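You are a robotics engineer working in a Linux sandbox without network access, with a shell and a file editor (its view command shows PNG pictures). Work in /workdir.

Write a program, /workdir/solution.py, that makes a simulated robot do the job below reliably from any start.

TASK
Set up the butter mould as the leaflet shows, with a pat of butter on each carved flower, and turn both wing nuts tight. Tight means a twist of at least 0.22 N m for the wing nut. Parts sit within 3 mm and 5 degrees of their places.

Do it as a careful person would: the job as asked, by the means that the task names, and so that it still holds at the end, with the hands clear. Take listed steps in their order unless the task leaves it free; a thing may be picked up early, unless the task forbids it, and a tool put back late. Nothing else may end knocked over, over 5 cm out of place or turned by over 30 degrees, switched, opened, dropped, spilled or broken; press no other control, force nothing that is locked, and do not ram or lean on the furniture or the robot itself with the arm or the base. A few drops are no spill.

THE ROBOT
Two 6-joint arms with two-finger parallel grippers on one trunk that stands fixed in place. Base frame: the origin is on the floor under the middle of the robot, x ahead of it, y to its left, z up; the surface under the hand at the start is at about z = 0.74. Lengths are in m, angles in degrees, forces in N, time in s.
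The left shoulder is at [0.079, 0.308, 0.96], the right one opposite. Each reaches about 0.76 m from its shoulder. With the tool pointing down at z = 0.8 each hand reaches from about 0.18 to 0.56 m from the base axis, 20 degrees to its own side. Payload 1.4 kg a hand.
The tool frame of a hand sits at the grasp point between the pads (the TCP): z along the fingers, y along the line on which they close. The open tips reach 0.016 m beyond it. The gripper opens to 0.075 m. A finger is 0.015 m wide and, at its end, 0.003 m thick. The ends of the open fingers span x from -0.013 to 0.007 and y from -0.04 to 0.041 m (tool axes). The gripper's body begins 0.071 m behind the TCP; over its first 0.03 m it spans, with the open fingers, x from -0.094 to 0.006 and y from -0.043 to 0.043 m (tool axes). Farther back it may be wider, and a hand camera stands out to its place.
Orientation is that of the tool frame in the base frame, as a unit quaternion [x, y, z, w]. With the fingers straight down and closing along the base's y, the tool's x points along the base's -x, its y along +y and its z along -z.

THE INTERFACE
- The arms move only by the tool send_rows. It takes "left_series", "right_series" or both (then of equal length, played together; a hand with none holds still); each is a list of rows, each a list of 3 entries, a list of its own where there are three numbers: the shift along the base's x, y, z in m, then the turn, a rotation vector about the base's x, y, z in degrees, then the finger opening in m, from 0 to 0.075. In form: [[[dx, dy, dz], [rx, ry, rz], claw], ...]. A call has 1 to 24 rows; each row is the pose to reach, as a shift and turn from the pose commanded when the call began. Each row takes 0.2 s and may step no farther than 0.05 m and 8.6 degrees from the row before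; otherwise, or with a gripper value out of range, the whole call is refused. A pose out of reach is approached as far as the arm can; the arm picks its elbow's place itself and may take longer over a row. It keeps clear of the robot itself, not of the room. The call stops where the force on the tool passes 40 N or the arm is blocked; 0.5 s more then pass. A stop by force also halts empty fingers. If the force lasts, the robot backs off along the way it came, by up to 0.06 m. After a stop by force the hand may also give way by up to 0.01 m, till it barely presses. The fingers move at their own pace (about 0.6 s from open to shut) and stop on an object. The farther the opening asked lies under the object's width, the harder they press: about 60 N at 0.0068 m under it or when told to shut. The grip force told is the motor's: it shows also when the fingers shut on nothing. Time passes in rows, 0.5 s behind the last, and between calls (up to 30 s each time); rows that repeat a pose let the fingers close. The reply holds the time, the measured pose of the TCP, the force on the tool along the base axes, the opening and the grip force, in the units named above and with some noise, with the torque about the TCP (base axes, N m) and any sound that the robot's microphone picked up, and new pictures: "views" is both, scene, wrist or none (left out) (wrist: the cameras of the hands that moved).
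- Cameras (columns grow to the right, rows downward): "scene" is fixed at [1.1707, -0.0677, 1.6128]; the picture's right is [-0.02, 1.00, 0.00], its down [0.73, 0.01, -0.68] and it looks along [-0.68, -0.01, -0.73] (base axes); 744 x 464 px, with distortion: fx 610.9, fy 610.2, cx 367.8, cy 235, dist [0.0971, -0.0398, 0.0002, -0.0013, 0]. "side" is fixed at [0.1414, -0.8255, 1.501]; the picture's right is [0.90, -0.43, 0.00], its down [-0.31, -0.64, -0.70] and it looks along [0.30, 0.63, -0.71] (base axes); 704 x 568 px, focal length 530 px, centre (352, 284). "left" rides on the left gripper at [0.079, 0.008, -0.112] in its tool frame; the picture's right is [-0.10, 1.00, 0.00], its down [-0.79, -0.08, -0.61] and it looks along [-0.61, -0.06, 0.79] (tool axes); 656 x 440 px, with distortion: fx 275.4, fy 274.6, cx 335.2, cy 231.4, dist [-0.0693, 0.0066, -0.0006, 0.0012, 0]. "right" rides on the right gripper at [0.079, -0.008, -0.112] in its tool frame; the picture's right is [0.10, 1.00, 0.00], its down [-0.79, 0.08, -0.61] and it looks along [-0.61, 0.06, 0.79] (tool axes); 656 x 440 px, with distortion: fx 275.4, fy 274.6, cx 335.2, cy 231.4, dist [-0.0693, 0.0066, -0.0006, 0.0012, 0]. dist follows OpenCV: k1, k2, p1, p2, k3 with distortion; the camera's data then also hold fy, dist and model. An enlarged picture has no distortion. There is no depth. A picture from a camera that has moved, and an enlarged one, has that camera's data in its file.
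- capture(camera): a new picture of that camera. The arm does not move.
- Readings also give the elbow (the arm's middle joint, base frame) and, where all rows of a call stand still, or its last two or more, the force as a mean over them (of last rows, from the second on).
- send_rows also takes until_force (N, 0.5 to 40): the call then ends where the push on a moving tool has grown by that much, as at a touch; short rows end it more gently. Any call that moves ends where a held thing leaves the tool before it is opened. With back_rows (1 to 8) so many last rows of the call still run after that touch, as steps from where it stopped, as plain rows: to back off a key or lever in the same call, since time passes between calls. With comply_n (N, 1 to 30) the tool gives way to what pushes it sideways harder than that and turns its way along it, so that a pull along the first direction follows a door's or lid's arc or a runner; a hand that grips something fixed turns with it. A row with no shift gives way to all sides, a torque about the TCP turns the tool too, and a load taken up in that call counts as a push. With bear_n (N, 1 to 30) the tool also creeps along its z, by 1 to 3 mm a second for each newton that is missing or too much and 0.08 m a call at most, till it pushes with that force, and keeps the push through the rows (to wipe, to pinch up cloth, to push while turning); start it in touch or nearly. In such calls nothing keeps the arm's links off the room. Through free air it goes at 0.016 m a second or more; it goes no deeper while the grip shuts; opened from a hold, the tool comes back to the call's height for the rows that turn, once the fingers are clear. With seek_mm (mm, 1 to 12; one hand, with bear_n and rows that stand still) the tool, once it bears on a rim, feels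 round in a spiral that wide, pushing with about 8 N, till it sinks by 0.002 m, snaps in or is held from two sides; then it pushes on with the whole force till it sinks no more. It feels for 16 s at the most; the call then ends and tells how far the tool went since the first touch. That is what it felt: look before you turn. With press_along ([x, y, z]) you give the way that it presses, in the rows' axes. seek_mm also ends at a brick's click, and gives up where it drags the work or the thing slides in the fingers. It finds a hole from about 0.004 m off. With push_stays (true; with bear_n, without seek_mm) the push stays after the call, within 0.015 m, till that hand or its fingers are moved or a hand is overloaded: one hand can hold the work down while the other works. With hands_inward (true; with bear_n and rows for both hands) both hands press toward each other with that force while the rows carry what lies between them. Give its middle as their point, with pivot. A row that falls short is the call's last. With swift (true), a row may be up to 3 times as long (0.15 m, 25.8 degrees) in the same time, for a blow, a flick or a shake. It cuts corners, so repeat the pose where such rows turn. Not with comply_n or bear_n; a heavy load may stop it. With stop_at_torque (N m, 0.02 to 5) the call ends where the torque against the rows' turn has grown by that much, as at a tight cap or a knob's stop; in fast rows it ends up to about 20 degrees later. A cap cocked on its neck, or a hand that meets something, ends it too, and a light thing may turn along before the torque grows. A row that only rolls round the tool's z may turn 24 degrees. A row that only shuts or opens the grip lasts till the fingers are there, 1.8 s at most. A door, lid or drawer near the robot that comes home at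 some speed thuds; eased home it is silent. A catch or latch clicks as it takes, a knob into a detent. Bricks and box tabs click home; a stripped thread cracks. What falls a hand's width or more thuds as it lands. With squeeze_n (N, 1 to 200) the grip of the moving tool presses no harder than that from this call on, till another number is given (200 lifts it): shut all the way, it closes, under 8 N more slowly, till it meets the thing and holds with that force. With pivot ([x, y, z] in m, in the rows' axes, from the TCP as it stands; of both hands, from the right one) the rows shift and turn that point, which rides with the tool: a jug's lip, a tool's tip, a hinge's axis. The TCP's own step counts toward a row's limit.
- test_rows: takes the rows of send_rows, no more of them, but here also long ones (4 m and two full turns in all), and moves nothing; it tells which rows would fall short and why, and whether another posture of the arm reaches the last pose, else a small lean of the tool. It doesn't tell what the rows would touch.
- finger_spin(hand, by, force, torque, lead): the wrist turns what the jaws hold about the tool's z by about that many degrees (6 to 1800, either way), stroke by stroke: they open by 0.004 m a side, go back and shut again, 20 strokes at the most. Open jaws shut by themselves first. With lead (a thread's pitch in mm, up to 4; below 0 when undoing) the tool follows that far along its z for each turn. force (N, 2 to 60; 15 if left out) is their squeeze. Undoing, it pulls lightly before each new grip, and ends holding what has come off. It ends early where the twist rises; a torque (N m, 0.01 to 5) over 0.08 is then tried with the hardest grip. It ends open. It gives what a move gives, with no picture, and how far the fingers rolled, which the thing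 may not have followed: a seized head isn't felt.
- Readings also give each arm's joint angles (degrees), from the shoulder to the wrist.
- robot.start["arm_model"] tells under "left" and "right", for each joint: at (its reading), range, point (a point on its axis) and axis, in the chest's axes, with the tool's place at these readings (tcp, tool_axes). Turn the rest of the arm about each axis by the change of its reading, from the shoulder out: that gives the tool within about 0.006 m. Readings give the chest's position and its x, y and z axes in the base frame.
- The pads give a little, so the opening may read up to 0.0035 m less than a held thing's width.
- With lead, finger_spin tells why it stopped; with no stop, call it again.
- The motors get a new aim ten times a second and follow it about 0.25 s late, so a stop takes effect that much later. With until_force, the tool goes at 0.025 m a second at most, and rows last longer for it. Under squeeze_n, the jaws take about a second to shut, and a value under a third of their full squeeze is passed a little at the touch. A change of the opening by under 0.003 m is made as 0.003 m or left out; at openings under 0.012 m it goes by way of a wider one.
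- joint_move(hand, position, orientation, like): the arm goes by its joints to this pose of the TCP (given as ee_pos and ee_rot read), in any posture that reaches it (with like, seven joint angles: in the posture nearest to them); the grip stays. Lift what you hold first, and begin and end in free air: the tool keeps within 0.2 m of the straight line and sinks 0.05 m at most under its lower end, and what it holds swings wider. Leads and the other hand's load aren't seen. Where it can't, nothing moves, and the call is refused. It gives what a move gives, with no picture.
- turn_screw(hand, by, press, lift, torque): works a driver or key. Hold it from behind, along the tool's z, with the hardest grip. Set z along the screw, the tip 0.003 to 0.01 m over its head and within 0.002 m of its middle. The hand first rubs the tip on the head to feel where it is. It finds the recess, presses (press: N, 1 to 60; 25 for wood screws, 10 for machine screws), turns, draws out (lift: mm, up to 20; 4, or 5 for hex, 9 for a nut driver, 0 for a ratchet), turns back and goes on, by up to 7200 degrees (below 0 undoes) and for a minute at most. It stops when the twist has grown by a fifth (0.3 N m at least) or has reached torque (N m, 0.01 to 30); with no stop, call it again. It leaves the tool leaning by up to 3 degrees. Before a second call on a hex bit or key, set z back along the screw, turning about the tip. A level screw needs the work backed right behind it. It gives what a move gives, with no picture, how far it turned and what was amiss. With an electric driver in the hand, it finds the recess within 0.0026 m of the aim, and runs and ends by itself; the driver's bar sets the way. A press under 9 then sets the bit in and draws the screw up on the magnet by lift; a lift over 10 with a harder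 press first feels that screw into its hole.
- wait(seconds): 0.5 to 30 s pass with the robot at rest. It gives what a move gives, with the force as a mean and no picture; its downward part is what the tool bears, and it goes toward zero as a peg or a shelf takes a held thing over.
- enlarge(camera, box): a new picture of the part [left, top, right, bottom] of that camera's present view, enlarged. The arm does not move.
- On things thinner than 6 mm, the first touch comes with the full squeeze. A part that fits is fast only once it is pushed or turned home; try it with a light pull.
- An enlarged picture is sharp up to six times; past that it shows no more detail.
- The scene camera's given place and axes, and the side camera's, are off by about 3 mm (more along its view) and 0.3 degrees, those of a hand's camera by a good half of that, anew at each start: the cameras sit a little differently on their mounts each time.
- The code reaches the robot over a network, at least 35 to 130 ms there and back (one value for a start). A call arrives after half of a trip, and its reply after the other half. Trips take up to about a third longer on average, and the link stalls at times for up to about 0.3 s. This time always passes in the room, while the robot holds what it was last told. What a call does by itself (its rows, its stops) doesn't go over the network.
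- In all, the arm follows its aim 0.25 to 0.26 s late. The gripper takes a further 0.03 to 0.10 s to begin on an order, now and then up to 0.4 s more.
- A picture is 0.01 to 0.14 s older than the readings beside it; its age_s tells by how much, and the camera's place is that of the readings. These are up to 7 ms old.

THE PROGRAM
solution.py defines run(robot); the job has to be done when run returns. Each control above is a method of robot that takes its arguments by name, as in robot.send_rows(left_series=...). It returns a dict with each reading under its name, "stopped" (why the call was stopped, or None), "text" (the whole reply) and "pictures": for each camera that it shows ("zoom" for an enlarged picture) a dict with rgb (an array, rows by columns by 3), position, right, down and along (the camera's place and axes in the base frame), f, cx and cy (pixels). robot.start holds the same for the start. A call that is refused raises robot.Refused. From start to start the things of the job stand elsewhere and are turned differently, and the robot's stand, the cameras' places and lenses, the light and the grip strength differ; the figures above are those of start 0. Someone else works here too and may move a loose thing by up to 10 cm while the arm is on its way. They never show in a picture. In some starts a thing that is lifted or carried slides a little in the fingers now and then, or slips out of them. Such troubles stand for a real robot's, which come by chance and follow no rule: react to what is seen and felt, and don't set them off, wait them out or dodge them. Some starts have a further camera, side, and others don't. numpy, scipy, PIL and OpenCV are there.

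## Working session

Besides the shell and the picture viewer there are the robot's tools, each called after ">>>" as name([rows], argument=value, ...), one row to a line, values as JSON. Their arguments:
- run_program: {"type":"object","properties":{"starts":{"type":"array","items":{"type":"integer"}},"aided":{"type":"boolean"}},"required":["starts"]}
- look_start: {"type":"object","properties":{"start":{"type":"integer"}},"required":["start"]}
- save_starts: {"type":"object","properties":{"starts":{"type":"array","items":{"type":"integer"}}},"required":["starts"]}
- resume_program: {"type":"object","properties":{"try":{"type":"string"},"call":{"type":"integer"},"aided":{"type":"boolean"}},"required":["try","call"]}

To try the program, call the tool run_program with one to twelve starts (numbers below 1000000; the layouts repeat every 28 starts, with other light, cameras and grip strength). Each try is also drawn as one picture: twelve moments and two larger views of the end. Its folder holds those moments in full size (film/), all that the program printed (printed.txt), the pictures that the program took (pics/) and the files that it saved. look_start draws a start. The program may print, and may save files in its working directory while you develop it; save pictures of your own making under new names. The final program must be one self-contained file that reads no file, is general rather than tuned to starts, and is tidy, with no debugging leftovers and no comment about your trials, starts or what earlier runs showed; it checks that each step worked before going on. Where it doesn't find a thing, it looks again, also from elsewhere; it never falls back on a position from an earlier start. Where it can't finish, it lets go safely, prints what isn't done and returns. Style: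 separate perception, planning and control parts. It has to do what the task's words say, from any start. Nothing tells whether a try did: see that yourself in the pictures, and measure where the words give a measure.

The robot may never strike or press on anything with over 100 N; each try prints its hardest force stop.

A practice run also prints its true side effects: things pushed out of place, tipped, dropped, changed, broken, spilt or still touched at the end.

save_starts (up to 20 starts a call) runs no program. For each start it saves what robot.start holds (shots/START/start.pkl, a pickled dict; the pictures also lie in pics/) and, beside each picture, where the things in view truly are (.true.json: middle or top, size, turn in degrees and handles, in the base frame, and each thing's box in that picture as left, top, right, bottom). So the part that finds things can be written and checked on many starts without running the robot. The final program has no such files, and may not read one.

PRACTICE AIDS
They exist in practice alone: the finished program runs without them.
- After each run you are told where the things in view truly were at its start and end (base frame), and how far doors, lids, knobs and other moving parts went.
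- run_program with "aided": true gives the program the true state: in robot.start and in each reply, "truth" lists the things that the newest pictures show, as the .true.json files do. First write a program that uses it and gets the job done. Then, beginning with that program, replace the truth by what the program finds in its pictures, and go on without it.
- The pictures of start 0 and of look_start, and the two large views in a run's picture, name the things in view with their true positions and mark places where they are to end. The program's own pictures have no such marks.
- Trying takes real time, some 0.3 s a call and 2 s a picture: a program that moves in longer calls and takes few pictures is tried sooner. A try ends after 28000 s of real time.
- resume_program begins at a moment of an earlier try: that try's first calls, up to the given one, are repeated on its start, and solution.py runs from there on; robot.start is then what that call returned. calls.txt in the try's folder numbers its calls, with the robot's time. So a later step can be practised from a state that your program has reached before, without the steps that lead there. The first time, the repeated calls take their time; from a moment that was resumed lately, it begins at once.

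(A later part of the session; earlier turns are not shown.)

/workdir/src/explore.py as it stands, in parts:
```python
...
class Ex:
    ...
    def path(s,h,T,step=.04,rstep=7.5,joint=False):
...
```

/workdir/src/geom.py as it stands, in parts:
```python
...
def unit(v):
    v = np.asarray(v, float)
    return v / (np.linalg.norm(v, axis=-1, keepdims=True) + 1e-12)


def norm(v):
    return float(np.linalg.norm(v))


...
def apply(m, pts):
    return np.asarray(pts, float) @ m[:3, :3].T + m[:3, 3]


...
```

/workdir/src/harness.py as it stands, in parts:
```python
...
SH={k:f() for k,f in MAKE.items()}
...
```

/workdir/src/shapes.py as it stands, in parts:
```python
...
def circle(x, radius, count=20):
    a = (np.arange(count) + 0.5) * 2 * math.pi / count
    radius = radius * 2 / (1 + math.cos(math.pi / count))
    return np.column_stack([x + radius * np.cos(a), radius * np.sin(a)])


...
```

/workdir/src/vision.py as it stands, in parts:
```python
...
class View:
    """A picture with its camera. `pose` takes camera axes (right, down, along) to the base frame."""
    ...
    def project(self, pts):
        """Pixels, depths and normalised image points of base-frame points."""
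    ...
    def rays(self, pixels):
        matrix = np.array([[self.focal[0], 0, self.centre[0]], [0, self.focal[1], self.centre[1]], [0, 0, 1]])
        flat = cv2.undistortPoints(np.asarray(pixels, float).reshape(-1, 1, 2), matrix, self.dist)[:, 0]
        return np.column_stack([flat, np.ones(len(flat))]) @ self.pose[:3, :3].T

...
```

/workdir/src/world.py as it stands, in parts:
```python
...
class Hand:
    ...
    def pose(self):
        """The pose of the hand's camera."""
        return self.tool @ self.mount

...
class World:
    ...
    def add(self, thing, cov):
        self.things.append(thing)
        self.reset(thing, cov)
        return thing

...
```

View /workdir/v/a.png

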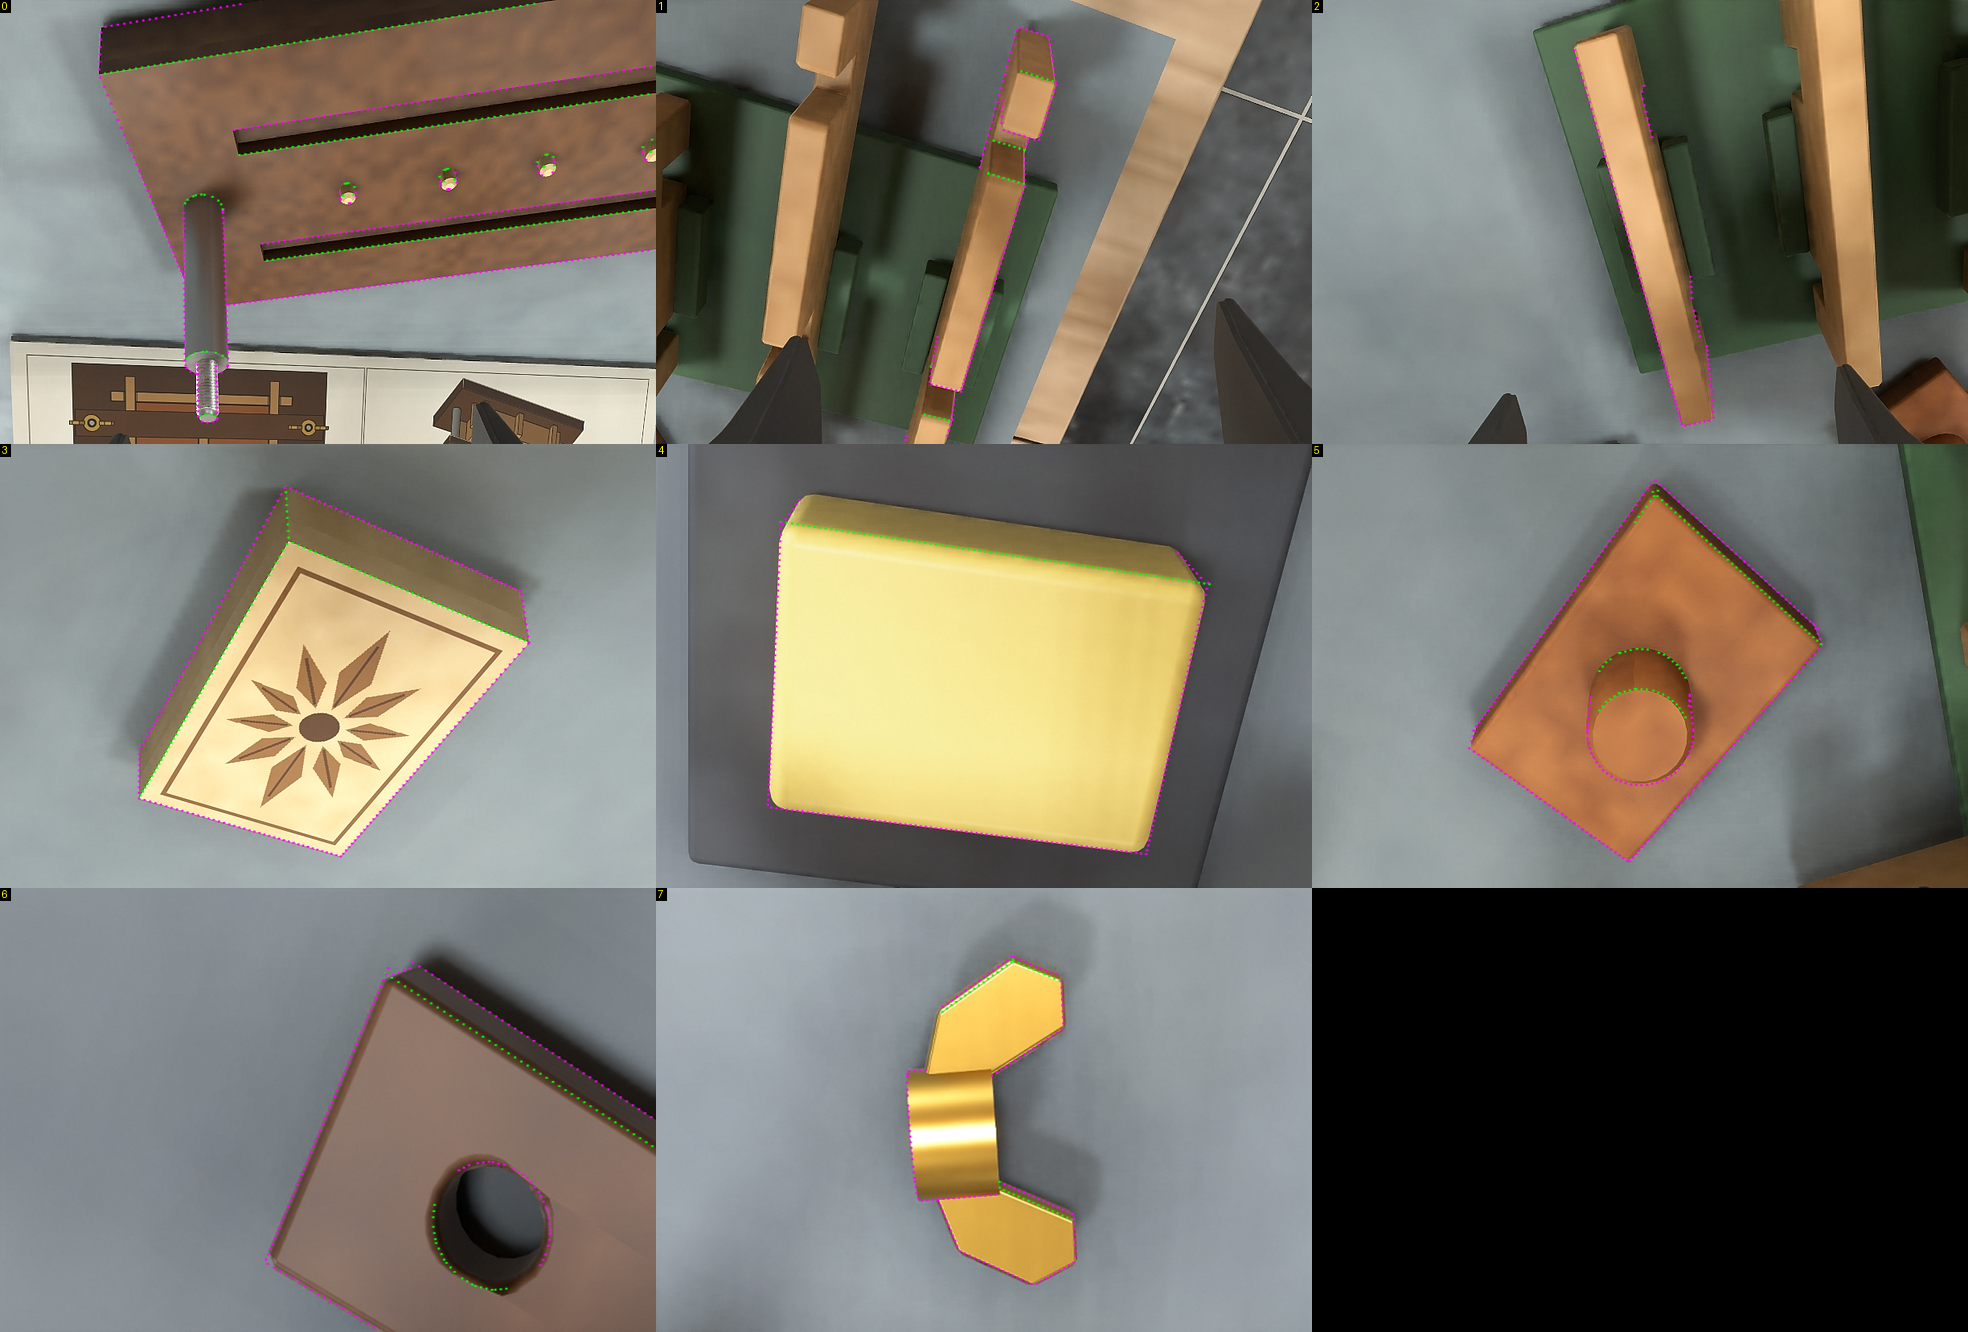

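```bash
cd /workdir; grep -ho '{"name": "leaflet[^}]*}' -r runs/*/pics/*.json shots/*/pics/*.json | sort | uniq | head -3; python3 - <<'EOF'
import sys; sys.path.insert(0,'/workdir/src')
from harness import *
log=pickle.load(open('runs/005_start3/log.pkl','rb'))
S=set()
for e in log:
    for t in e.get('truth') or []:
        if t['name'] not in SH: S.add(str({k:v for k,v in t.items() if k!='box'}))
print(*S,sep='\n')
d=pickle.load(open('shots/1/start.pkl','rb'))
a,b=View(d['pictures']['scene']),View(d['pictures']['side'])
def tri(p,q):
    r1,r2=unit(a.rays([p])[0]),unit(b.rays([q])[0]); A=np.column_stack([r1,-r2]); t=np.linalg.lstsq(A,b.pose[:3,3]-a.pose[:3,3],rcond=None)[0]
    return (a.pose[:3,3]+r1*t[0]+b.pose[:3,3]+r2*t[1])/2
P=[tri((101,320),(74,81)),tri((80,143),(303,-1)),tri((249,351),(179,283)),tri((143,395),(100,238))]
print(np.array(P)*1000, norm(P[0]-P[1]),norm(P[0]-P[2]),norm(P[3]-P[2]))
# finger outline from the side view
e=[e for e in log if e['tag']=='hand'][5]; v=View(e['pictures']['zoom']); T=pose(Rotation.from_quat(e['last']['right_ee_rot']).as_matrix(),e['last']['right_ee_pos'])
o=pickle.load(open('/tmp/o.pkl','rb'))[18]; T=o[2]
im=v.rgb.copy()
for y,col in ((-.0375,(255,0,0)),(.0375,(0,255,255))):
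  for x in range(-100,101,10):
    for z in range(-200,21,10):
        if y>0 and (x<-20 or x>10 or z<-20): continue
        p=v.project(apply(T,[x*MM,y,z*MM]))[0]; cv2.circle(im,tuple(p.round().astype(int).tolist()),2 if x%50==0 and z%50==0 else 1,col if (x,z)!=(0,0) else (255,255,0),-1)
p=v.project(apply(T,[.079,-.008,-.112]))[0]; cv2.circle(im,tuple(p.round().astype(int).tolist()),3,(0,255,0),-1)
print(apply(inv(T),v.pose[:3,3]))
cv2.imwrite('v/a.png',cv2.resize(im[20:480,130:620,::-1],None,fx=2,fy=2,interpolation=cv2.INTER_CUBIC))
EOF
```

```text
{'name': 'leaflet', 'centre': [0.7, -0.006, 0.873], 'size': [0.42, 0.193, 0.265], 'yaw': -89.0, 'tilt': 0, 'foot_top_z': [0.74, 1.005]}
[[ 864.   320.7  999.9]
 [ 796.  -120.3  985.9]
 [ 714.8  345.8  740.1]
 [ 906.1  309.9  729.8]] 0.44643062889454294 0.3006493732508243 0.19490710093153668
[-0.1 -1.2 -0.8]
```

View /workdir/v/a.png

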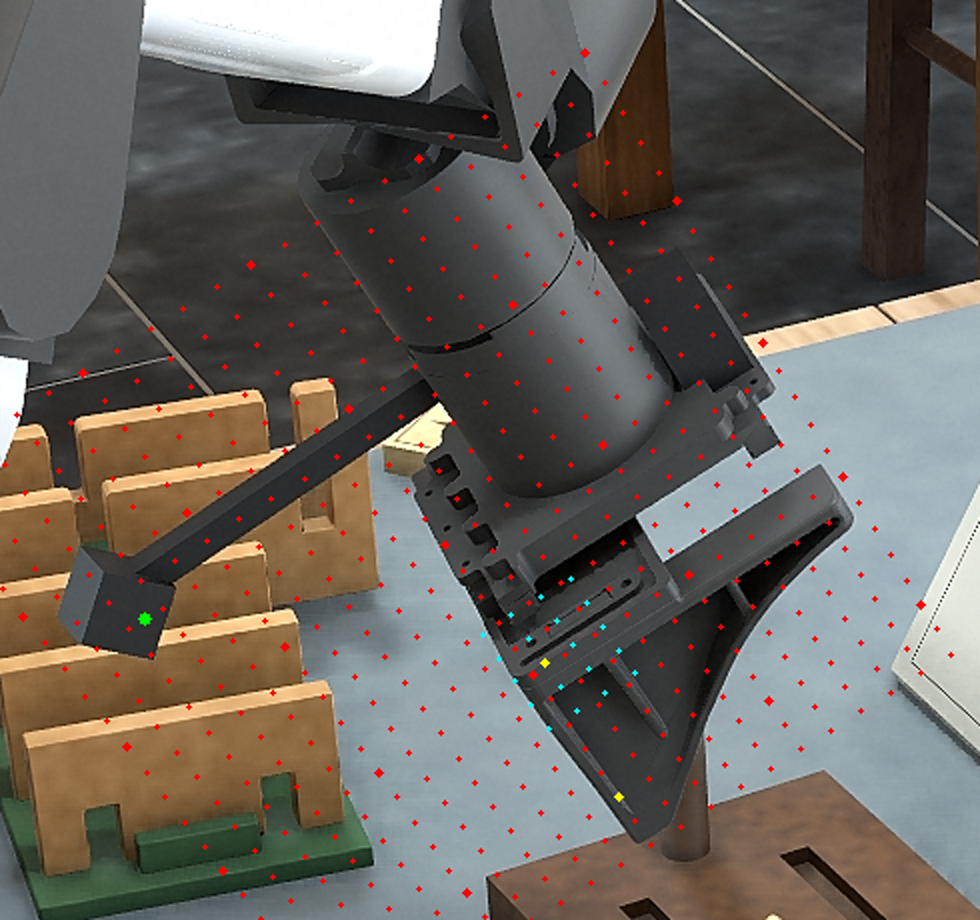

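```bash
cd /workdir; ls; wc -l src/*.py; cat src/geom.py src/kin.py
```

```text
dev.py
lay.py
mont.py
pics
runs
shots
solution.py
src
start0
t_dim.py
t_dims.py
t_err.py
t_fit.py
t_kin.py
v
   74 src/control.py
   51 src/explore.py
   83 src/geom.py
   35 src/harness.py
   70 src/kin.py
  177 src/shapes.py
  289 src/vision.py
  263 src/world.py
 1042 total
import math

import cv2
import numpy as np
from scipy.spatial.transform import Rotation

# ---------------------------------------------------------------- geometry

UP = np.array([0.0, 0.0, 1.0])
MM = 0.001
DEG = math.pi / 180


def unit(v):
    v = np.asarray(v, float)
    return v / (np.linalg.norm(v, axis=-1, keepdims=True) + 1e-12)


def norm(v):
    return float(np.linalg.norm(v))


def exp_rot(v):
    return cv2.Rodrigues(np.asarray(v, float).reshape(3, 1))[0]


def log_rot(rot):
    return Rotation.from_matrix(rot).as_rotvec()


def rot_x(a):
    return exp_rot([a, 0, 0])


def rot_y(a):
    return exp_rot([0, a, 0])


def rot_z(a):
    return exp_rot([0, 0, a])


def pose(rot=None, pos=(0, 0, 0)):
    m = np.eye(4)
    if rot is not None:
        m[:3, :3] = rot
    m[:3, 3] = pos
    return m


def shift(x, y, z):
    return pose(None, (x, y, z))


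def inv(m):
    return pose(m[:3, :3].T, -m[:3, :3].T @ m[:3, 3])


def apply(m, pts):
    return np.asarray(pts, float) @ m[:3, :3].T + m[:3, 3]


def moved(m, by=(0, 0, 0), turn=None):
    """The pose m shifted, and turned about its own origin, in the outer frame's axes."""
    return pose(m[:3, :3] if turn is None else exp_rot(turn) @ m[:3, :3], m[:3, 3] + by)


def pose_gap(a, b):
    """Shift and turn that take pose a to pose b."""
    return b[:3, 3] - a[:3, 3], log_rot(b[:3, :3] @ a[:3, :3].T)


def yaw_of(m):
    return math.atan2(m[1, 0], m[0, 0])


def wrap(a, period=2 * math.pi):
    return (a + period / 2) % period - period / 2


def tool_rot(heading, lean):
    """Fingers closing level, leaning from straight down toward `heading` (away from the camera)."""
    return rot_z(heading) @ rot_y(math.pi - lean)
from geom import *


class Kinematics:
    """Closed-form model of one arm. Joints: swing, shoulder, elbow, pitch, side, roll (radians)."""

    def __init__(self, model, chest):
        keep = [0, 1, 3, 4, 5, 6]
        point = np.array(model["point"])[keep] + chest
        axis = unit(np.array(model["axis"])[keep])
        at = np.array(model["at"])[keep] * DEG
        tool = pose(Rotation.from_matrix(np.array(model["tool_axes"]).T).as_matrix(), model["tcp"] + chest)
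        along = tool[:3, 2]
        wrist = point[5] + along * ((point[4] - point[5]) @ along)
        self.foot = np.array([point[0][0], point[0][1], point[1][2]])
        self.offset = norm((point[1] - point[0])[:2])
        self.upper = norm(point[2] - point[1])
        self.fore = norm(point[3] - point[2])
        self.neck = norm(wrist - point[3])
        self.wrist = apply(inv(tool), wrist) * [1, 0, 1]
        q = self.solve(tool)[0]
        natural = self.frames(q)[1]
        self.sign = np.sign((natural * axis).sum(1))
        self.zero = q - self.sign * at
        ends = np.array(model["range"])[keep] * DEG * self.sign[:, None] + self.zero[:, None]
        self.low, self.high = ends.min(1), ends.max(1)

    def solve(self, tool):
        """Joint angles for tool poses (..., 4, 4), and how far short of full stretch the arm is."""
        x, z = tool[..., :3, 0], tool[..., :3, 2]
        w = tool[..., :3, :3] @ self.wrist + tool[..., :3, 3] - self.foot
        swing = np.arctan2(w[..., 1], w[..., 0])
        c, s = np.cos(swing), np.sin(swing)
        z_out, z_side = c * z[..., 0] + s * z[..., 1], c * z[..., 1] - s * z[..., 0]
        x_out, x_side = c * x[..., 0] + s * x[..., 1], c * x[..., 1] - s * x[..., 0]
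        aim = np.arctan2(z_out, z[..., 2]) % (2 * np.pi)
        side = np.arcsin(np.clip(z_side, -1, 1))
        ca, sa = np.cos(aim), np.sin(aim)
        roll = np.arctan2(x_side * np.cos(side) - (x_out * sa + x[..., 2] * ca) * np.sin(side),
                          x_out * ca - x[..., 2] * sa)
        out = np.hypot(w[..., 0], w[..., 1]) - self.offset - self.neck * sa
        high = w[..., 2] - self.neck * ca
        span = np.hypot(out, high)
        elbow = np.arccos(np.clip((span ** 2 - self.upper ** 2 - self.fore ** 2) / (2 * self.upper * self.fore), -1, 1))
        shoulder = np.arctan2(out, high) - np.arctan2(self.fore * np.sin(elbow), self.upper + self.fore * np.cos(elbow))
        q = np.stack([swing, shoulder, elbow, aim - shoulder - elbow, side, roll], -1)
        return q, self.upper + self.fore - span

    def frames(self, q):
        """Points on the joints' axes, the axes, and the tool's pose."""
        rot = rot_z(q[0])
        points, axes = [self.foot], [UP]
        p = self.foot + rot[:, 0] * self.offset
        for angle, length in zip(q[1:4], (self.upper, self.fore, self.neck)):
            points.append(p)
            axes.append(rot[:, 1])
            rot = rot @ rot_y(angle)
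            p = p + rot[:, 2] * length
        axes.append(-rot[:, 0])
        rot = rot @ rot_x(-q[4])
        axes.append(rot[:, 2])
        rot = rot @ rot_z(q[5])
        return np.array(points + [p, p]), np.array(axes), pose(rot, p - rot @ self.wrist)

    def jacobian(self, q):
        points, axes, tool = self.frames(q)
        return np.vstack([np.cross(axes, tool[:3, 3] - points).T, axes.T])

    def from_reading(self, angles):
        return np.array(angles)[[0, 1, 3, 4, 5, 6]] * DEG * self.sign + self.zero
```

```bash
cd /workdir; cat src/shapes.py src/vision.py
```

```text
from geom import *
from scipy.spatial import ConvexHull


class Shape:
    """A part as the cameras see it: edges, upright cylinders, and convex solids that hide things. Built in mm."""

    def __init__(self, name, size):
        self.name, self.size = name, np.array(size) * MM
        self.lines, self.rods, self.solids = [], [], []

    def line(self, a, b, face1, face2, rounding=0.0, weight=1.0):
        self.lines.append([*np.multiply(a, MM), *np.multiply(b, MM), *face1, *face2, rounding * MM, weight])

    def prism(self, outline, low, high, rot=np.eye(3), rounding=0.0, ribs=True, inward=False, ends=(1, 1), weight=1.0):
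        """Edges of an anticlockwise outline drawn out along z (of the frame rot); inward makes it a hollow."""
        pts = np.column_stack([outline, np.zeros(len(outline))])
        ahead = np.roll(pts, -1, 0)
        sides = unit(np.cross(ahead - pts, UP)) * (-1 if inward else 1)
        for i, (a, b) in enumerate(zip(pts, ahead)):
            for z, way, end in ((low, -1, ends[0]), (high, 1, ends[1])):
                if end:
                    self.line(rot @ (a + UP * z), rot @ (b + UP * z), rot @ sides[i], rot @ UP * way * np.sign(end),
                              rounding if end > 0 else 0, weight * abs(end))
            if ribs:
                bulges = np.cross(sides[i - 1], sides[i])[2] > 0 and not inward
                self.line(rot @ (a + UP * low), rot @ (a + UP * high), rot @ sides[i - 1], rot @ sides[i],
                          rounding if bulges else 0, weight)

    def solid(self, corners):
        corners = np.array(corners, float) * MM
        self.solids.append((np.unique(ConvexHull(corners).equations.round(6), axis=0), corners))

    def block(self, xs, ys, zs):
        self.solid([(x, y, z) for x in xs for y in ys for z in zs])

    def rod(self, x, radius, low, high, rounding=0.0, ends=(-1, 1), weight=1.0):
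        self.prism(circle(x, radius), low, high, rounding=rounding, ribs=False, ends=ends, weight=weight)
        self.rods.append([x * MM, radius * MM, low * MM, high * MM, weight])
        self.solid([(*p, z) for p in circle(x, radius, 8) for z in (low, high)])

    def done(self):
        self.lines, self.rods = np.array(self.lines).reshape(-1, 14), np.array(self.rods).reshape(-1, 5)
        self.corners = np.vstack([c for _, c in self.solids])
        return self


def circle(x, radius, count=20):
    a = (np.arange(count) + 0.5) * 2 * math.pi / count
    radius = radius * 2 / (1 + math.cos(math.pi / count))
    return np.column_stack([x + radius * np.cos(a), radius * np.sin(a)])


def rectangle(half_x, half_y, y=0.0):
    return [(-half_x, y - half_y), (half_x, y - half_y), (half_x, y + half_y), (-half_x, y + half_y)]


STANDING = rot_x(math.pi / 2)
D = dict(bx=137, by=62, bz=22, gx=99, gy=29, gw=5.8, gd=6, px=39, pd=20, pr=3, ph=6, sx=120, sr=8, sh=74, tr=4, th=98,
         lx=98, lz=56, ls=77, lw=5.8, ld=31, lf=0.5, lr=1, lt=5, cx=50, cz=50, cs=29, cw=5.8, cd=21, cf=0.0,
         qx=33, qy=23, qz=12, qb=3.3, ux=32, uy=22, uz=28, ur=2, kx=33, ky=23, kz=10, kr=10, kh=32, kb=1,
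         ax=135, ay=14, az=14, ah=5, ar=1, nr=9, nh=12.5, nt=2.2, nb=4,
         w0x=8.5, w0z=3, w1x=17, w1z=5.5, w2x=23, w2z=16.5, w3x=20, w3z=23, w4x=13.5, w4z=23, w5x=8, w5z=12.5,
         rx=122, ry=55, rz=8, rl=20, rh=20, ri=6, ro=12)


def make_base(d=D):
    s = Shape("base", (274, 124, 120))
    s.prism(rectangle(d['bx'], d['by']), 0, d['bz'])
    s.block((-d['bx'], d['bx']), (-d['by'], d['by']), (0, d['bz'] - d['gd']))
    top = (d['bz'] - d['gd'], d['bz'])
    s.block((-d['bx'], d['bx']), (d['gw'] - d['gy'], d['gy'] - d['gw']), top)
    for way in (-1, 1):
        s.block((-d['bx'], d['bx']), (way * (d['gy'] + d['gw']), way * d['by']), top)
        s.block((way * d['gx'], way * d['bx']), (-d['by'], d['by']), top)
        s.prism(rectangle(d['gx'], d['gw'], way * d['gy']), *top, ribs=False, inward=True, ends=(0, 1))
        s.rod(way * d['sx'], d['sr'], d['bz'], d['bz'] + d['sh'])
        s.rod(way * d['sx'], d['tr'], d['bz'] + d['sh'], d['bz'] + d['th'], rounding=1, ends=(0, 1))
        for peg in (-d['pd'], d['pd']):
            s.rod(way * d['px'] + peg, d['pr'], d['bz'], d['bz'] + d['ph'], rounding=1.5)
    return s.done()


def make_board(name, half, height, slots, width, depth, flare, from_top, d):
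    s = Shape(name, (2 * half, 10, height))
    edge, floor = (height, height - depth) if from_top else (0, depth)
    notched = [p for x in slots for p in ((x - width - flare, edge), (x - width, floor), (x + width, floor),
                                          (x + width + flare, edge))]
    outline = [(-half, edge), *notched, (half, edge), (half, height - edge), (-half, height - edge)]
    t = d['lt']
    s.prism(outline[::-1] if from_top else outline, -t, t, STANDING, rounding=d['lr'])
    s.block((-half, half), (-t, t), (floor, height - edge))
    walls = [-half, *(x + w for x in slots for w in (-width - flare / 2, width + flare / 2)), half]
    for span in zip(walls[::2], walls[1::2]):
        s.block(span, (-t, t), (floor, edge))
    return s.done()


def make_long(d=D):
    return make_board("long side", d['lx'], d['lz'], (-d['ls'], 0, d['ls']), d['lw'], d['ld'], d['lf'], True, d)


def make_cross(d=D):
    return make_board("cross board", d['cx'], d['cz'], (-d['cs'], d['cs']), d['cw'], d['cd'], d['cf'], False, d)


def make_box(name, x, y, z, rounding):
    s = Shape(name, (2 * x, 2 * y, z))
    s.prism(rectangle(x, y), 0, z, rounding=rounding)
    s.block((-x, x), (-y, y), (0, z))
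    return s


def make_plate(d=D):
    return make_box("carved plate", d['qx'], d['qy'], d['qz'], 0).done()


def make_butter(d=D):
    return make_box("butter pat", d['ux'], d['uy'], d['uz'], d['ur']).done()


def make_block(d=D):
    s = make_box("pressing block", d['kx'], d['ky'], d['kz'], d['kb'])
    s.rod(0, d['kr'], d['kz'], d['kh'], rounding=d['kb'])
    return s.done()


def make_bar(d=D):
    s = make_box("press bar", d['ax'], d['ay'], d['az'], d['ar'])
    for way in (-1, 1):
        s.prism(circle(way * d['sx'], d['ah']), 0, d['az'], ribs=False, inward=True)
    return s.done()


def make_nut(d=D):
    s = Shape("wing nut", (46, 18, 23))
    s.rod(0, d['nr'], 0, d['nh'], ends=(1, 1))
    s.prism(circle(0, d['nb']), 0, d['nh'], ribs=False, inward=True)
    wing = np.array([(d[f'w{i}x'], d[f'w{i}z']) for i in range(6)])
    for outline in (wing, (wing * [-1, 1])[::-1]):
        s.prism(outline, -d['nt'], d['nt'], STANDING, rounding=0.4)
        s.solid([(x, y, z) for x, z in outline for y in (-d['nt'], d['nt'])])
    return s.done()


def make_rack(d=D):
    s = make_box("board stand", d['rx'], d['ry'], d['rz'], 1)
    for x in range(-100, 101, 50):
        for way in (-1, 1):
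            span = sorted((x + way * d['ri'], x + way * d['ro']))
            s.prism([(span[0], -d['rl']), (span[1], -d['rl']), (span[1], d['rl']), (span[0], d['rl'])], d['rz'], d['rh'],
                    rounding=1, ends=(0, 1), weight=0.3)
            s.block(span, (-d['rl'], d['rl']), (d['rz'], d['rh']))
    return s.done()


def make_slate(d=D):
    return make_box("slate", 90, 50, 8, 0.5).done()


def make_finger(way):
    s = Shape("finger", (0, 0, 0))
    s.solid([(x, way * y, z) for z, xs, ys in ((16, (-8, 7), (0, 3)), (-71, (-94, 7), (0, 22))) for x in xs for y in ys])
    return s.done()


def make_palm():
    s = Shape("palm", (0, 0, 0))
    s.block((-94, 7), (-48, 48), (-110, -68))
    return s.done()


MAKE = {"mould base": make_base, "long side": make_long, "cross board": make_cross, "carved plate": make_plate,
        "butter pat": make_butter, "pressing block": make_block, "press bar": make_bar, "wing nut": make_nut,
        "board stand": make_rack, "butter slate": make_slate}
FINGERS = (make_finger(-1), make_finger(1))
PALM = make_palm()
from shapes import *


class View:
    """A picture with its camera. `pose` takes camera axes (right, down, along) to the base frame."""

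    def __init__(self, picture):
        self.rgb = np.asarray(picture["rgb"])
        self.height, self.width = self.rgb.shape[:2]
        axes = np.column_stack([picture["right"], picture["down"], picture["along"]])
        self.pose = pose(Rotation.from_matrix(axes).as_matrix(), picture["position"])
        self.focal = np.array([picture["f"], picture.get("fy") or picture["f"]])
        self.centre = np.array([picture["cx"], picture["cy"]]) - 0.5
        dist = picture.get("dist")
        self.dist = np.zeros(5) if dist is None else np.array(dist, float)
        self.smooth = cv2.GaussianBlur(self.rgb.astype(np.float32), (0, 0), 0.7)

    def project(self, pts):
        """Pixels, depths and normalised image points of base-frame points."""
        p = (np.asarray(pts) - self.pose[:3, 3]) @ self.pose[:3, :3]
        depth = p[..., 2]
        flat = np.clip(p[..., :2] / np.maximum(depth, 0.01)[..., None], -2, 2)
        x, y = flat[..., 0], flat[..., 1]
        k1, k2, p1, p2, k3 = self.dist
        r2 = x * x + y * y
        gain = 1 + np.minimum(r2, 3) * (k1 + np.minimum(r2, 3) * (k2 + np.minimum(r2, 3) * k3))
        bent = np.stack([x * gain + 2 * p1 * x * y + p2 * (r2 + 2 * x * x),
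                         y * gain + 2 * p2 * x * y + p1 * (r2 + 2 * y * y)], -1)
        return bent * self.focal + self.centre, depth, flat

    def rays(self, pixels):
        matrix = np.array([[self.focal[0], 0, self.centre[0]], [0, self.focal[1], self.centre[1]], [0, 0, 1]])
        flat = cv2.undistortPoints(np.asarray(pixels, float).reshape(-1, 1, 2), matrix, self.dist)[:, 0]
        return np.column_stack([flat, np.ones(len(flat))]) @ self.pose[:3, :3].T

    def on_level(self, pixels, z):
        rays, eye = self.rays(pixels), self.pose[:3, 3]
        return eye + rays * ((z - eye[2]) / np.minimum(rays[:, 2], -1e-3))[:, None]

    def inside(self, pixels, margin=0):
        return ((pixels >= margin) & (pixels <= np.array([self.width, self.height]) - 1 - margin)).all(-1)

    def colours(self, pixels, image=None):
        grid = np.asarray(pixels, np.float32)
        flat = grid.reshape(-1, 2)
        count = len(flat)
        flat = np.resize(flat, (-(-max(count, 1) // 512), 512, 2)) if count else np.zeros((1, 512, 2), np.float32)
        image = self.smooth if image is None else image
        values = cv2.remap(image, flat, None, cv2.INTER_LINEAR, borderMode=cv2.BORDER_REPLICATE)
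        return values.reshape(-1, *image.shape[2:])[:count].reshape(*grid.shape[:-1], *image.shape[2:])


class Body:
    def __init__(self, shape, where):
        self.shape, self.pose = shape, where


def hand_bodies(tool, opening):
    return [Body(PALM, tool)] + [Body(f, tool @ shift(0, way * opening / 2, 0)) for f, way in zip(FINGERS, (-1, 1))]


def hidden(eye, pts, bodies, grow=0.0):
    """Which of the points have one of the bodies between them and the eye."""
    out = np.zeros(len(pts), bool)
    ways = unit(pts - eye)
    for body in bodies:
        corners = apply(body.pose, body.shape.corners)
        middle = (corners.min(0) + corners.max(0)) / 2 - eye
        radius = np.linalg.norm(corners - eye - middle, axis=1).max() + grow
        near = np.flatnonzero(~out & (middle @ middle - (ways @ middle) ** 2 < radius ** 2))
        if not len(near):
            continue
        back = inv(body.pose)
        start = apply(back, eye)
        span = apply(back, pts[near]) - start
        for planes, _ in body.shape.solids:
            gap = planes[:, :3] @ start + planes[:, 3] - grow
            rate = span @ planes[:, :3].T
            rate[np.abs(rate) < 1e-9] = 1e-9
            t = -gap / rate
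            enter = np.where(rate < 0, t, 0).max(1)
            leave = np.where(rate > 0, t, 1).min(1)
            out[near[np.maximum(enter, 0) < np.minimum(leave, 1)]] = True
    return out


def edge_points(view, body, spacing):
    """Points along the edges that face the camera, in the body's frame: point, tangent, outward way, weight, rim."""
    eye = apply(inv(body.pose), view.pose[:3, 3])
    lines = body.shape.lines
    for x, radius, low, high, weight in body.shape.rods:
        to_eye = eye[:2] - [x, 0]
        if norm(to_eye) > radius * 1.2:
            for way in (-1, 1):
                a = math.atan2(to_eye[1], to_eye[0]) + way * math.acos(radius / norm(to_eye))
                px, py = x + radius * math.cos(a), radius * math.sin(a)
                faces = [f(a + b) for b in (-0.3, 0.3) for f in (math.cos, math.sin, lambda _: 0)]
                lines = np.vstack([lines, [px, py, low, px, py, high, *faces, 0, weight]])
    a, b = lines[:, 0:3], lines[:, 3:6]
    far = np.maximum(np.linalg.norm((a + b) / 2 - eye, axis=1), 0.05)
    seen = np.linalg.norm(np.cross(b - a, unit((a + b) / 2 - eye)), axis=1) * view.focal[0] / far / spacing
    total = np.cumsum(seen + 1e-9)
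    marks = np.arange(0.5, total[-1])
    which = np.searchsorted(total, marks)
    part = (total[which] - marks) / (seen[which] + 1e-9)
    lines = lines[which]
    pts = lines[:, 0:3] + (lines[:, 3:6] - lines[:, 0:3]) * part[:, None]
    tangent, face1, face2 = unit(lines[:, 3:6] - lines[:, 0:3]), lines[:, 6:9], lines[:, 9:12]
    sight = unit(eye - pts)
    facing = np.sort(np.column_stack([(face1 * sight).sum(1), (face2 * sight).sum(1)]), axis=1)
    rim = facing[:, 0] < 0
    outward = unit(face1 + face2)
    across = unit(np.cross(tangent, sight))
    across *= np.sign((across * outward).sum(1) + 1e-9)[:, None]
    inset = (face1 + face2) / (1 + (face1 * face2).sum(1))[:, None]
    pts = pts + lines[:, 12:13] * (np.where(rim[:, None], across, outward) - inset)
    keep = (facing[:, 1] > 0.03) & (rim | (facing[:, 0] > 0.12))
    lift = inset * (lines[:, 12:13] + 0.3 * MM)
    return dict(local=pts[keep], tangent=tangent[keep], across=across[keep], lift=lift[keep], weight=lines[keep, 13],
                rim=rim[keep], line=which[keep], part=part[keep])


def visible_edges(view, body, scene, hands=(), spacing=5.0):
    """The body's edge points that this view shows, with their pixels and the pixel normals."""
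    e = edge_points(view, body, spacing)
    pts = apply(body.pose, e["local"])
    pixel, depth, _ = view.project(pts)
    keep = view.inside(pixel, 3) & (depth > 0.03)
    eye = view.pose[:3, 3]
    lifted = apply(body.pose, e["local"] + e["lift"])
    keep[keep] = ~hidden(eye, lifted[keep], [body] + [b for b in scene if b is not body])
    keep[keep] = ~hidden(eye, lifted[keep], hands, 1.5 * MM)
    e = {k: v[keep] for k, v in e.items()}
    pts, pixel = pts[keep], pixel[keep]
    along = unit(view.project(pts + e["tangent"] @ body.pose[:3, :3].T * 0.2 * MM)[0] - pixel)
    normal = along[:, ::-1] * [1, -1]
    outward = view.project(pts + e["across"] @ body.pose[:3, :3].T * 0.2 * MM)[0] - pixel
    e.update(pixel=pixel, normal=normal * np.sign((normal * outward).sum(1) + 1e-12)[:, None])
    return e


CHANNELS = np.array([[0.33, 0.34, 0.33], [1.0, 0.0, -1.0], [0.5, -1.0, 0.5]], np.float32).T


def find_edges(view, e, reach):
    """Colour steps across each edge point: their offsets along the normal (px) and their strengths."""
    steps = np.arange(-reach - 2, reach + 3, dtype=float)
    normal = e["normal"]
    grid = e["pixel"][:, None] + normal[:, None] * steps[:, None]
    side = normal[:, None, ::-1] * [1.3, -1.3]
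    profile = (view.colours(grid) + view.colours(grid + side) + view.colours(grid - side)) @ CHANNELS / 3
    change = profile[:, 2:] - profile[:, :-2]
    size = np.linalg.norm(change, axis=2)
    before, here, after = size[:, :-2], size[:, 1:-1], size[:, 2:]
    peak = (here > before) & (here >= after)
    offset = steps[2:-2] + 0.5 * (before - after) / np.minimum(before - 2 * here + after, -1e-6) * peak
    strength = here / (profile[:, 2:-2, 0] + 30)
    strength = np.clip((strength - 0.025) / (strength + 0.12), 0, 1) * peak
    return offset, strength


def pull_rows(view, pts, normal, pivot):
    """How each point's pixel moves along its normal for a shift and a turn about the pivot."""
    _, depth, flat = view.project(pts)
    g = normal * view.focal / depth[:, None]
    g = np.column_stack([g, -(g * flat).sum(1)]) @ view.pose[:3, :3].T
    return np.hstack([g, np.cross(pts - pivot, g)])


def match(offset, strength, shifted, blur):
    """Soft choice among the steps near where the model now lies: residual (px) and trust."""
    gap = offset - shifted[:, None]
    w = strength * np.exp(-0.5 * (gap / blur) ** 2)
    total = w.sum(1)
    return (w * gap).sum(1) / (total + 1e-9), total / (total + 0.08)


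class Mover:
    """A view or a body whose pose is being adjusted, by a shift and a turn about a pivot."""

    def __init__(self, thing, pivot):
        self.thing, self.first, self.pivot = thing, thing.pose.copy(), np.array(pivot)
        self.state = np.zeros(6)
        self.sign = -1 if isinstance(thing, View) else 1

    def set(self, state):
        self.state = state
        self.thing.pose = pose(exp_rot(state[3:]), self.pivot + state[:3]) @ shift(*-self.pivot) @ self.first


def spread(shifts_mm, turns_deg, rot=np.eye(3)):
    """A 6 x 6 covariance from standard deviations along the axes of rot."""
    axes = np.kron(np.eye(2), rot)
    sigma = np.concatenate([np.broadcast_to(shifts_mm, 3) * MM, np.broadcast_to(turns_deg, 3) * DEG])
    return axes @ np.diag(sigma ** 2) @ axes.T


def edge_maps(view, radius):
    """For each of 8 directions, how near each pixel is to an edge of that direction (at half size)."""
    if not hasattr(view, "maps"):
        image = view.smooth @ CHANNELS
        gx, gy = (cv2.Sobel(image, cv2.CV_32F, a, 1 - a, ksize=3) / 4 for a in (1, 0))
        xx, yy, xy = (gx * gx).sum(2), (gy * gy).sum(2), (gx * gy).sum(2)
        strength = np.sqrt(xx + yy) / (image[..., 0] + 30)
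        strength = np.clip((strength - 0.04) / (strength + 0.15), 0, 1)
        angle = np.arctan2(2 * xy, xx - yy)
        pool = np.ones((2, 2), np.uint8)
        view.maps = {0: [cv2.dilate(strength * np.clip(2 * np.cos(angle - k * np.float32(np.pi / 4)) - 1, 0, 1),
                                    pool, anchor=(0, 0))[::2, ::2] for k in range(8)]}
    if radius not in view.maps:
        disc = cv2.getStructuringElement(cv2.MORPH_ELLIPSE, (2 * (radius // 3) + 1,) * 2)
        planes = [cv2.GaussianBlur(cv2.dilate(m, disc), (0, 0), radius / 4) for m in view.maps[0]]
        view.maps[radius] = np.stack([m - 0.6 * cv2.blur(m, (4 * radius + 9,) * 2) for m in planes])
    return view.maps[radius]


def search(views, bodies, mover, cov, scene=(), hands=(), tries=1500):
    """Coarse pose by sampling the prior and narrowing down on the samples that lay edges on edges."""
    sets = []
    for view in views:
        found = [(b, visible_edges(view, b, scene, hands, 5.0)) for b in bodies]
        pts = np.vstack([apply(b.pose, e["local"]) for b, e in found])
        pick = np.linspace(0, len(pts) - 1, min(len(pts), 260)).astype(int)
        pixel, normal, weight = (np.concatenate([e[k] for _, e in found])[pick] for k in ("pixel", "normal", "weight"))
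        rows = [pull_rows(view, pts[pick], np.tile(a, (len(pick), 1)), mover.pivot) * mover.sign for a in np.eye(2)]
        bins = np.round(np.arctan2(normal[:, 1], normal[:, 0]) * 8 / np.pi).astype(int) % 8
        sets.append((view, pixel, rows, bins, weight))
    count = sum(s[4].sum() for s in sets)
    if count < 6:
        return
    rng = np.random.default_rng(0)
    root = np.linalg.cholesky(cov + np.eye(6) * 1e-12)
    reach = max(np.sqrt(np.median(((r @ root) ** 2).sum(1))) for s in sets for r in s[2] if len(r))
    draws, width = rng.normal(size=(tries, 6)) * 1.2, 0.45
    draws[0] = 0
    while True:
        radius = next((r for r in (2, 4, 8) if r >= reach * width * 0.9), 14)
        steps, score = draws @ root.T, -0.004 * (draws ** 2).sum(1)
        for view, pixel, rows, bins, weight in sets:
            maps = edge_maps(view, radius)
            u, v = (np.clip((pixel[:, k] + steps @ rows[k].T + 0.5) / 2, 0, maps.shape[2 - k] - 1).astype(int)
                    for k in (0, 1))
            score += maps[bins, v, u] @ weight / count
        best = draws[np.argsort(-score)[:30]]
        if reach * width < 1.0:
            break
        draws = np.vstack([best, np.repeat(best, 20, 0) + rng.normal(size=(600, 6)) * width])
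        width *= 0.62
    mover.set(mover.state + root @ best[0])


def fit(views, bodies, movers, cov, scene=(), hands=(), blurs=(3.0, 1.6, 1.0), spacing=5.0):
    """Adjusts the movers till the bodies' edges lie on the pictures' edges. Returns the covariance that is left."""
    slot = {id(m.thing): (m, np.arange(6 * i, 6 * i + 6)) for i, m in enumerate(movers)}
    info = prior = np.linalg.inv(cov + np.eye(len(cov)) * 1e-12)
    for blur in blurs:
        sets = []
        for view in views:
            for body in bodies:
                e = visible_edges(view, body, scene, hands, spacing)
                if len(e["pixel"]):
                    sets.append((view, body, e, *find_edges(view, e, int(3 * blur) + 1)))
        for _ in range(4):
            info, pull = prior.copy(), -prior @ np.concatenate([m.state for m in movers])
            for view, body, e, offset, strength in sets:
                pts = apply(body.pose, e["local"])
                shifted = ((view.project(pts)[0] - e["pixel"]) * e["normal"]).sum(1)
                residual, trust = match(offset, strength, shifted, blur)
                used = [slot[key] for key in (id(view), id(body)) if key in slot]
                rows = np.hstack([m.sign * pull_rows(view, pts, e["normal"], m.pivot + m.state[:3]) for m, _ in used])
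                at = np.concatenate([columns for _, columns in used])
                w = trust * e["weight"] / (blur * 1.2) ** 2
                info[np.ix_(at, at)] += rows.T @ (rows * w[:, None])
                pull[at] += rows.T @ (w * residual)
            step = np.linalg.solve(info, pull)
            for m, columns in slot.values():
                m.set(m.state + step[columns])
    return np.linalg.inv(info)


def support(view, body, scene=(), hands=()):
    """The share of the body's visible outline that lies on an edge in the picture, and how many points that is of."""
    e = visible_edges(view, body, scene, hands, 3.0)
    weight = e["weight"] * np.where(e["rim"], 1, 0.3)
    if weight.sum() < 1:
        return 0.0, 0.0
    offset, strength = find_edges(view, e, 3)
    hit = np.minimum((strength * np.exp(-0.5 * (offset / 1.0) ** 2)).max(1) / 0.3, 1)
    return float(hit @ weight / weight.sum()), float(weight.sum())
```

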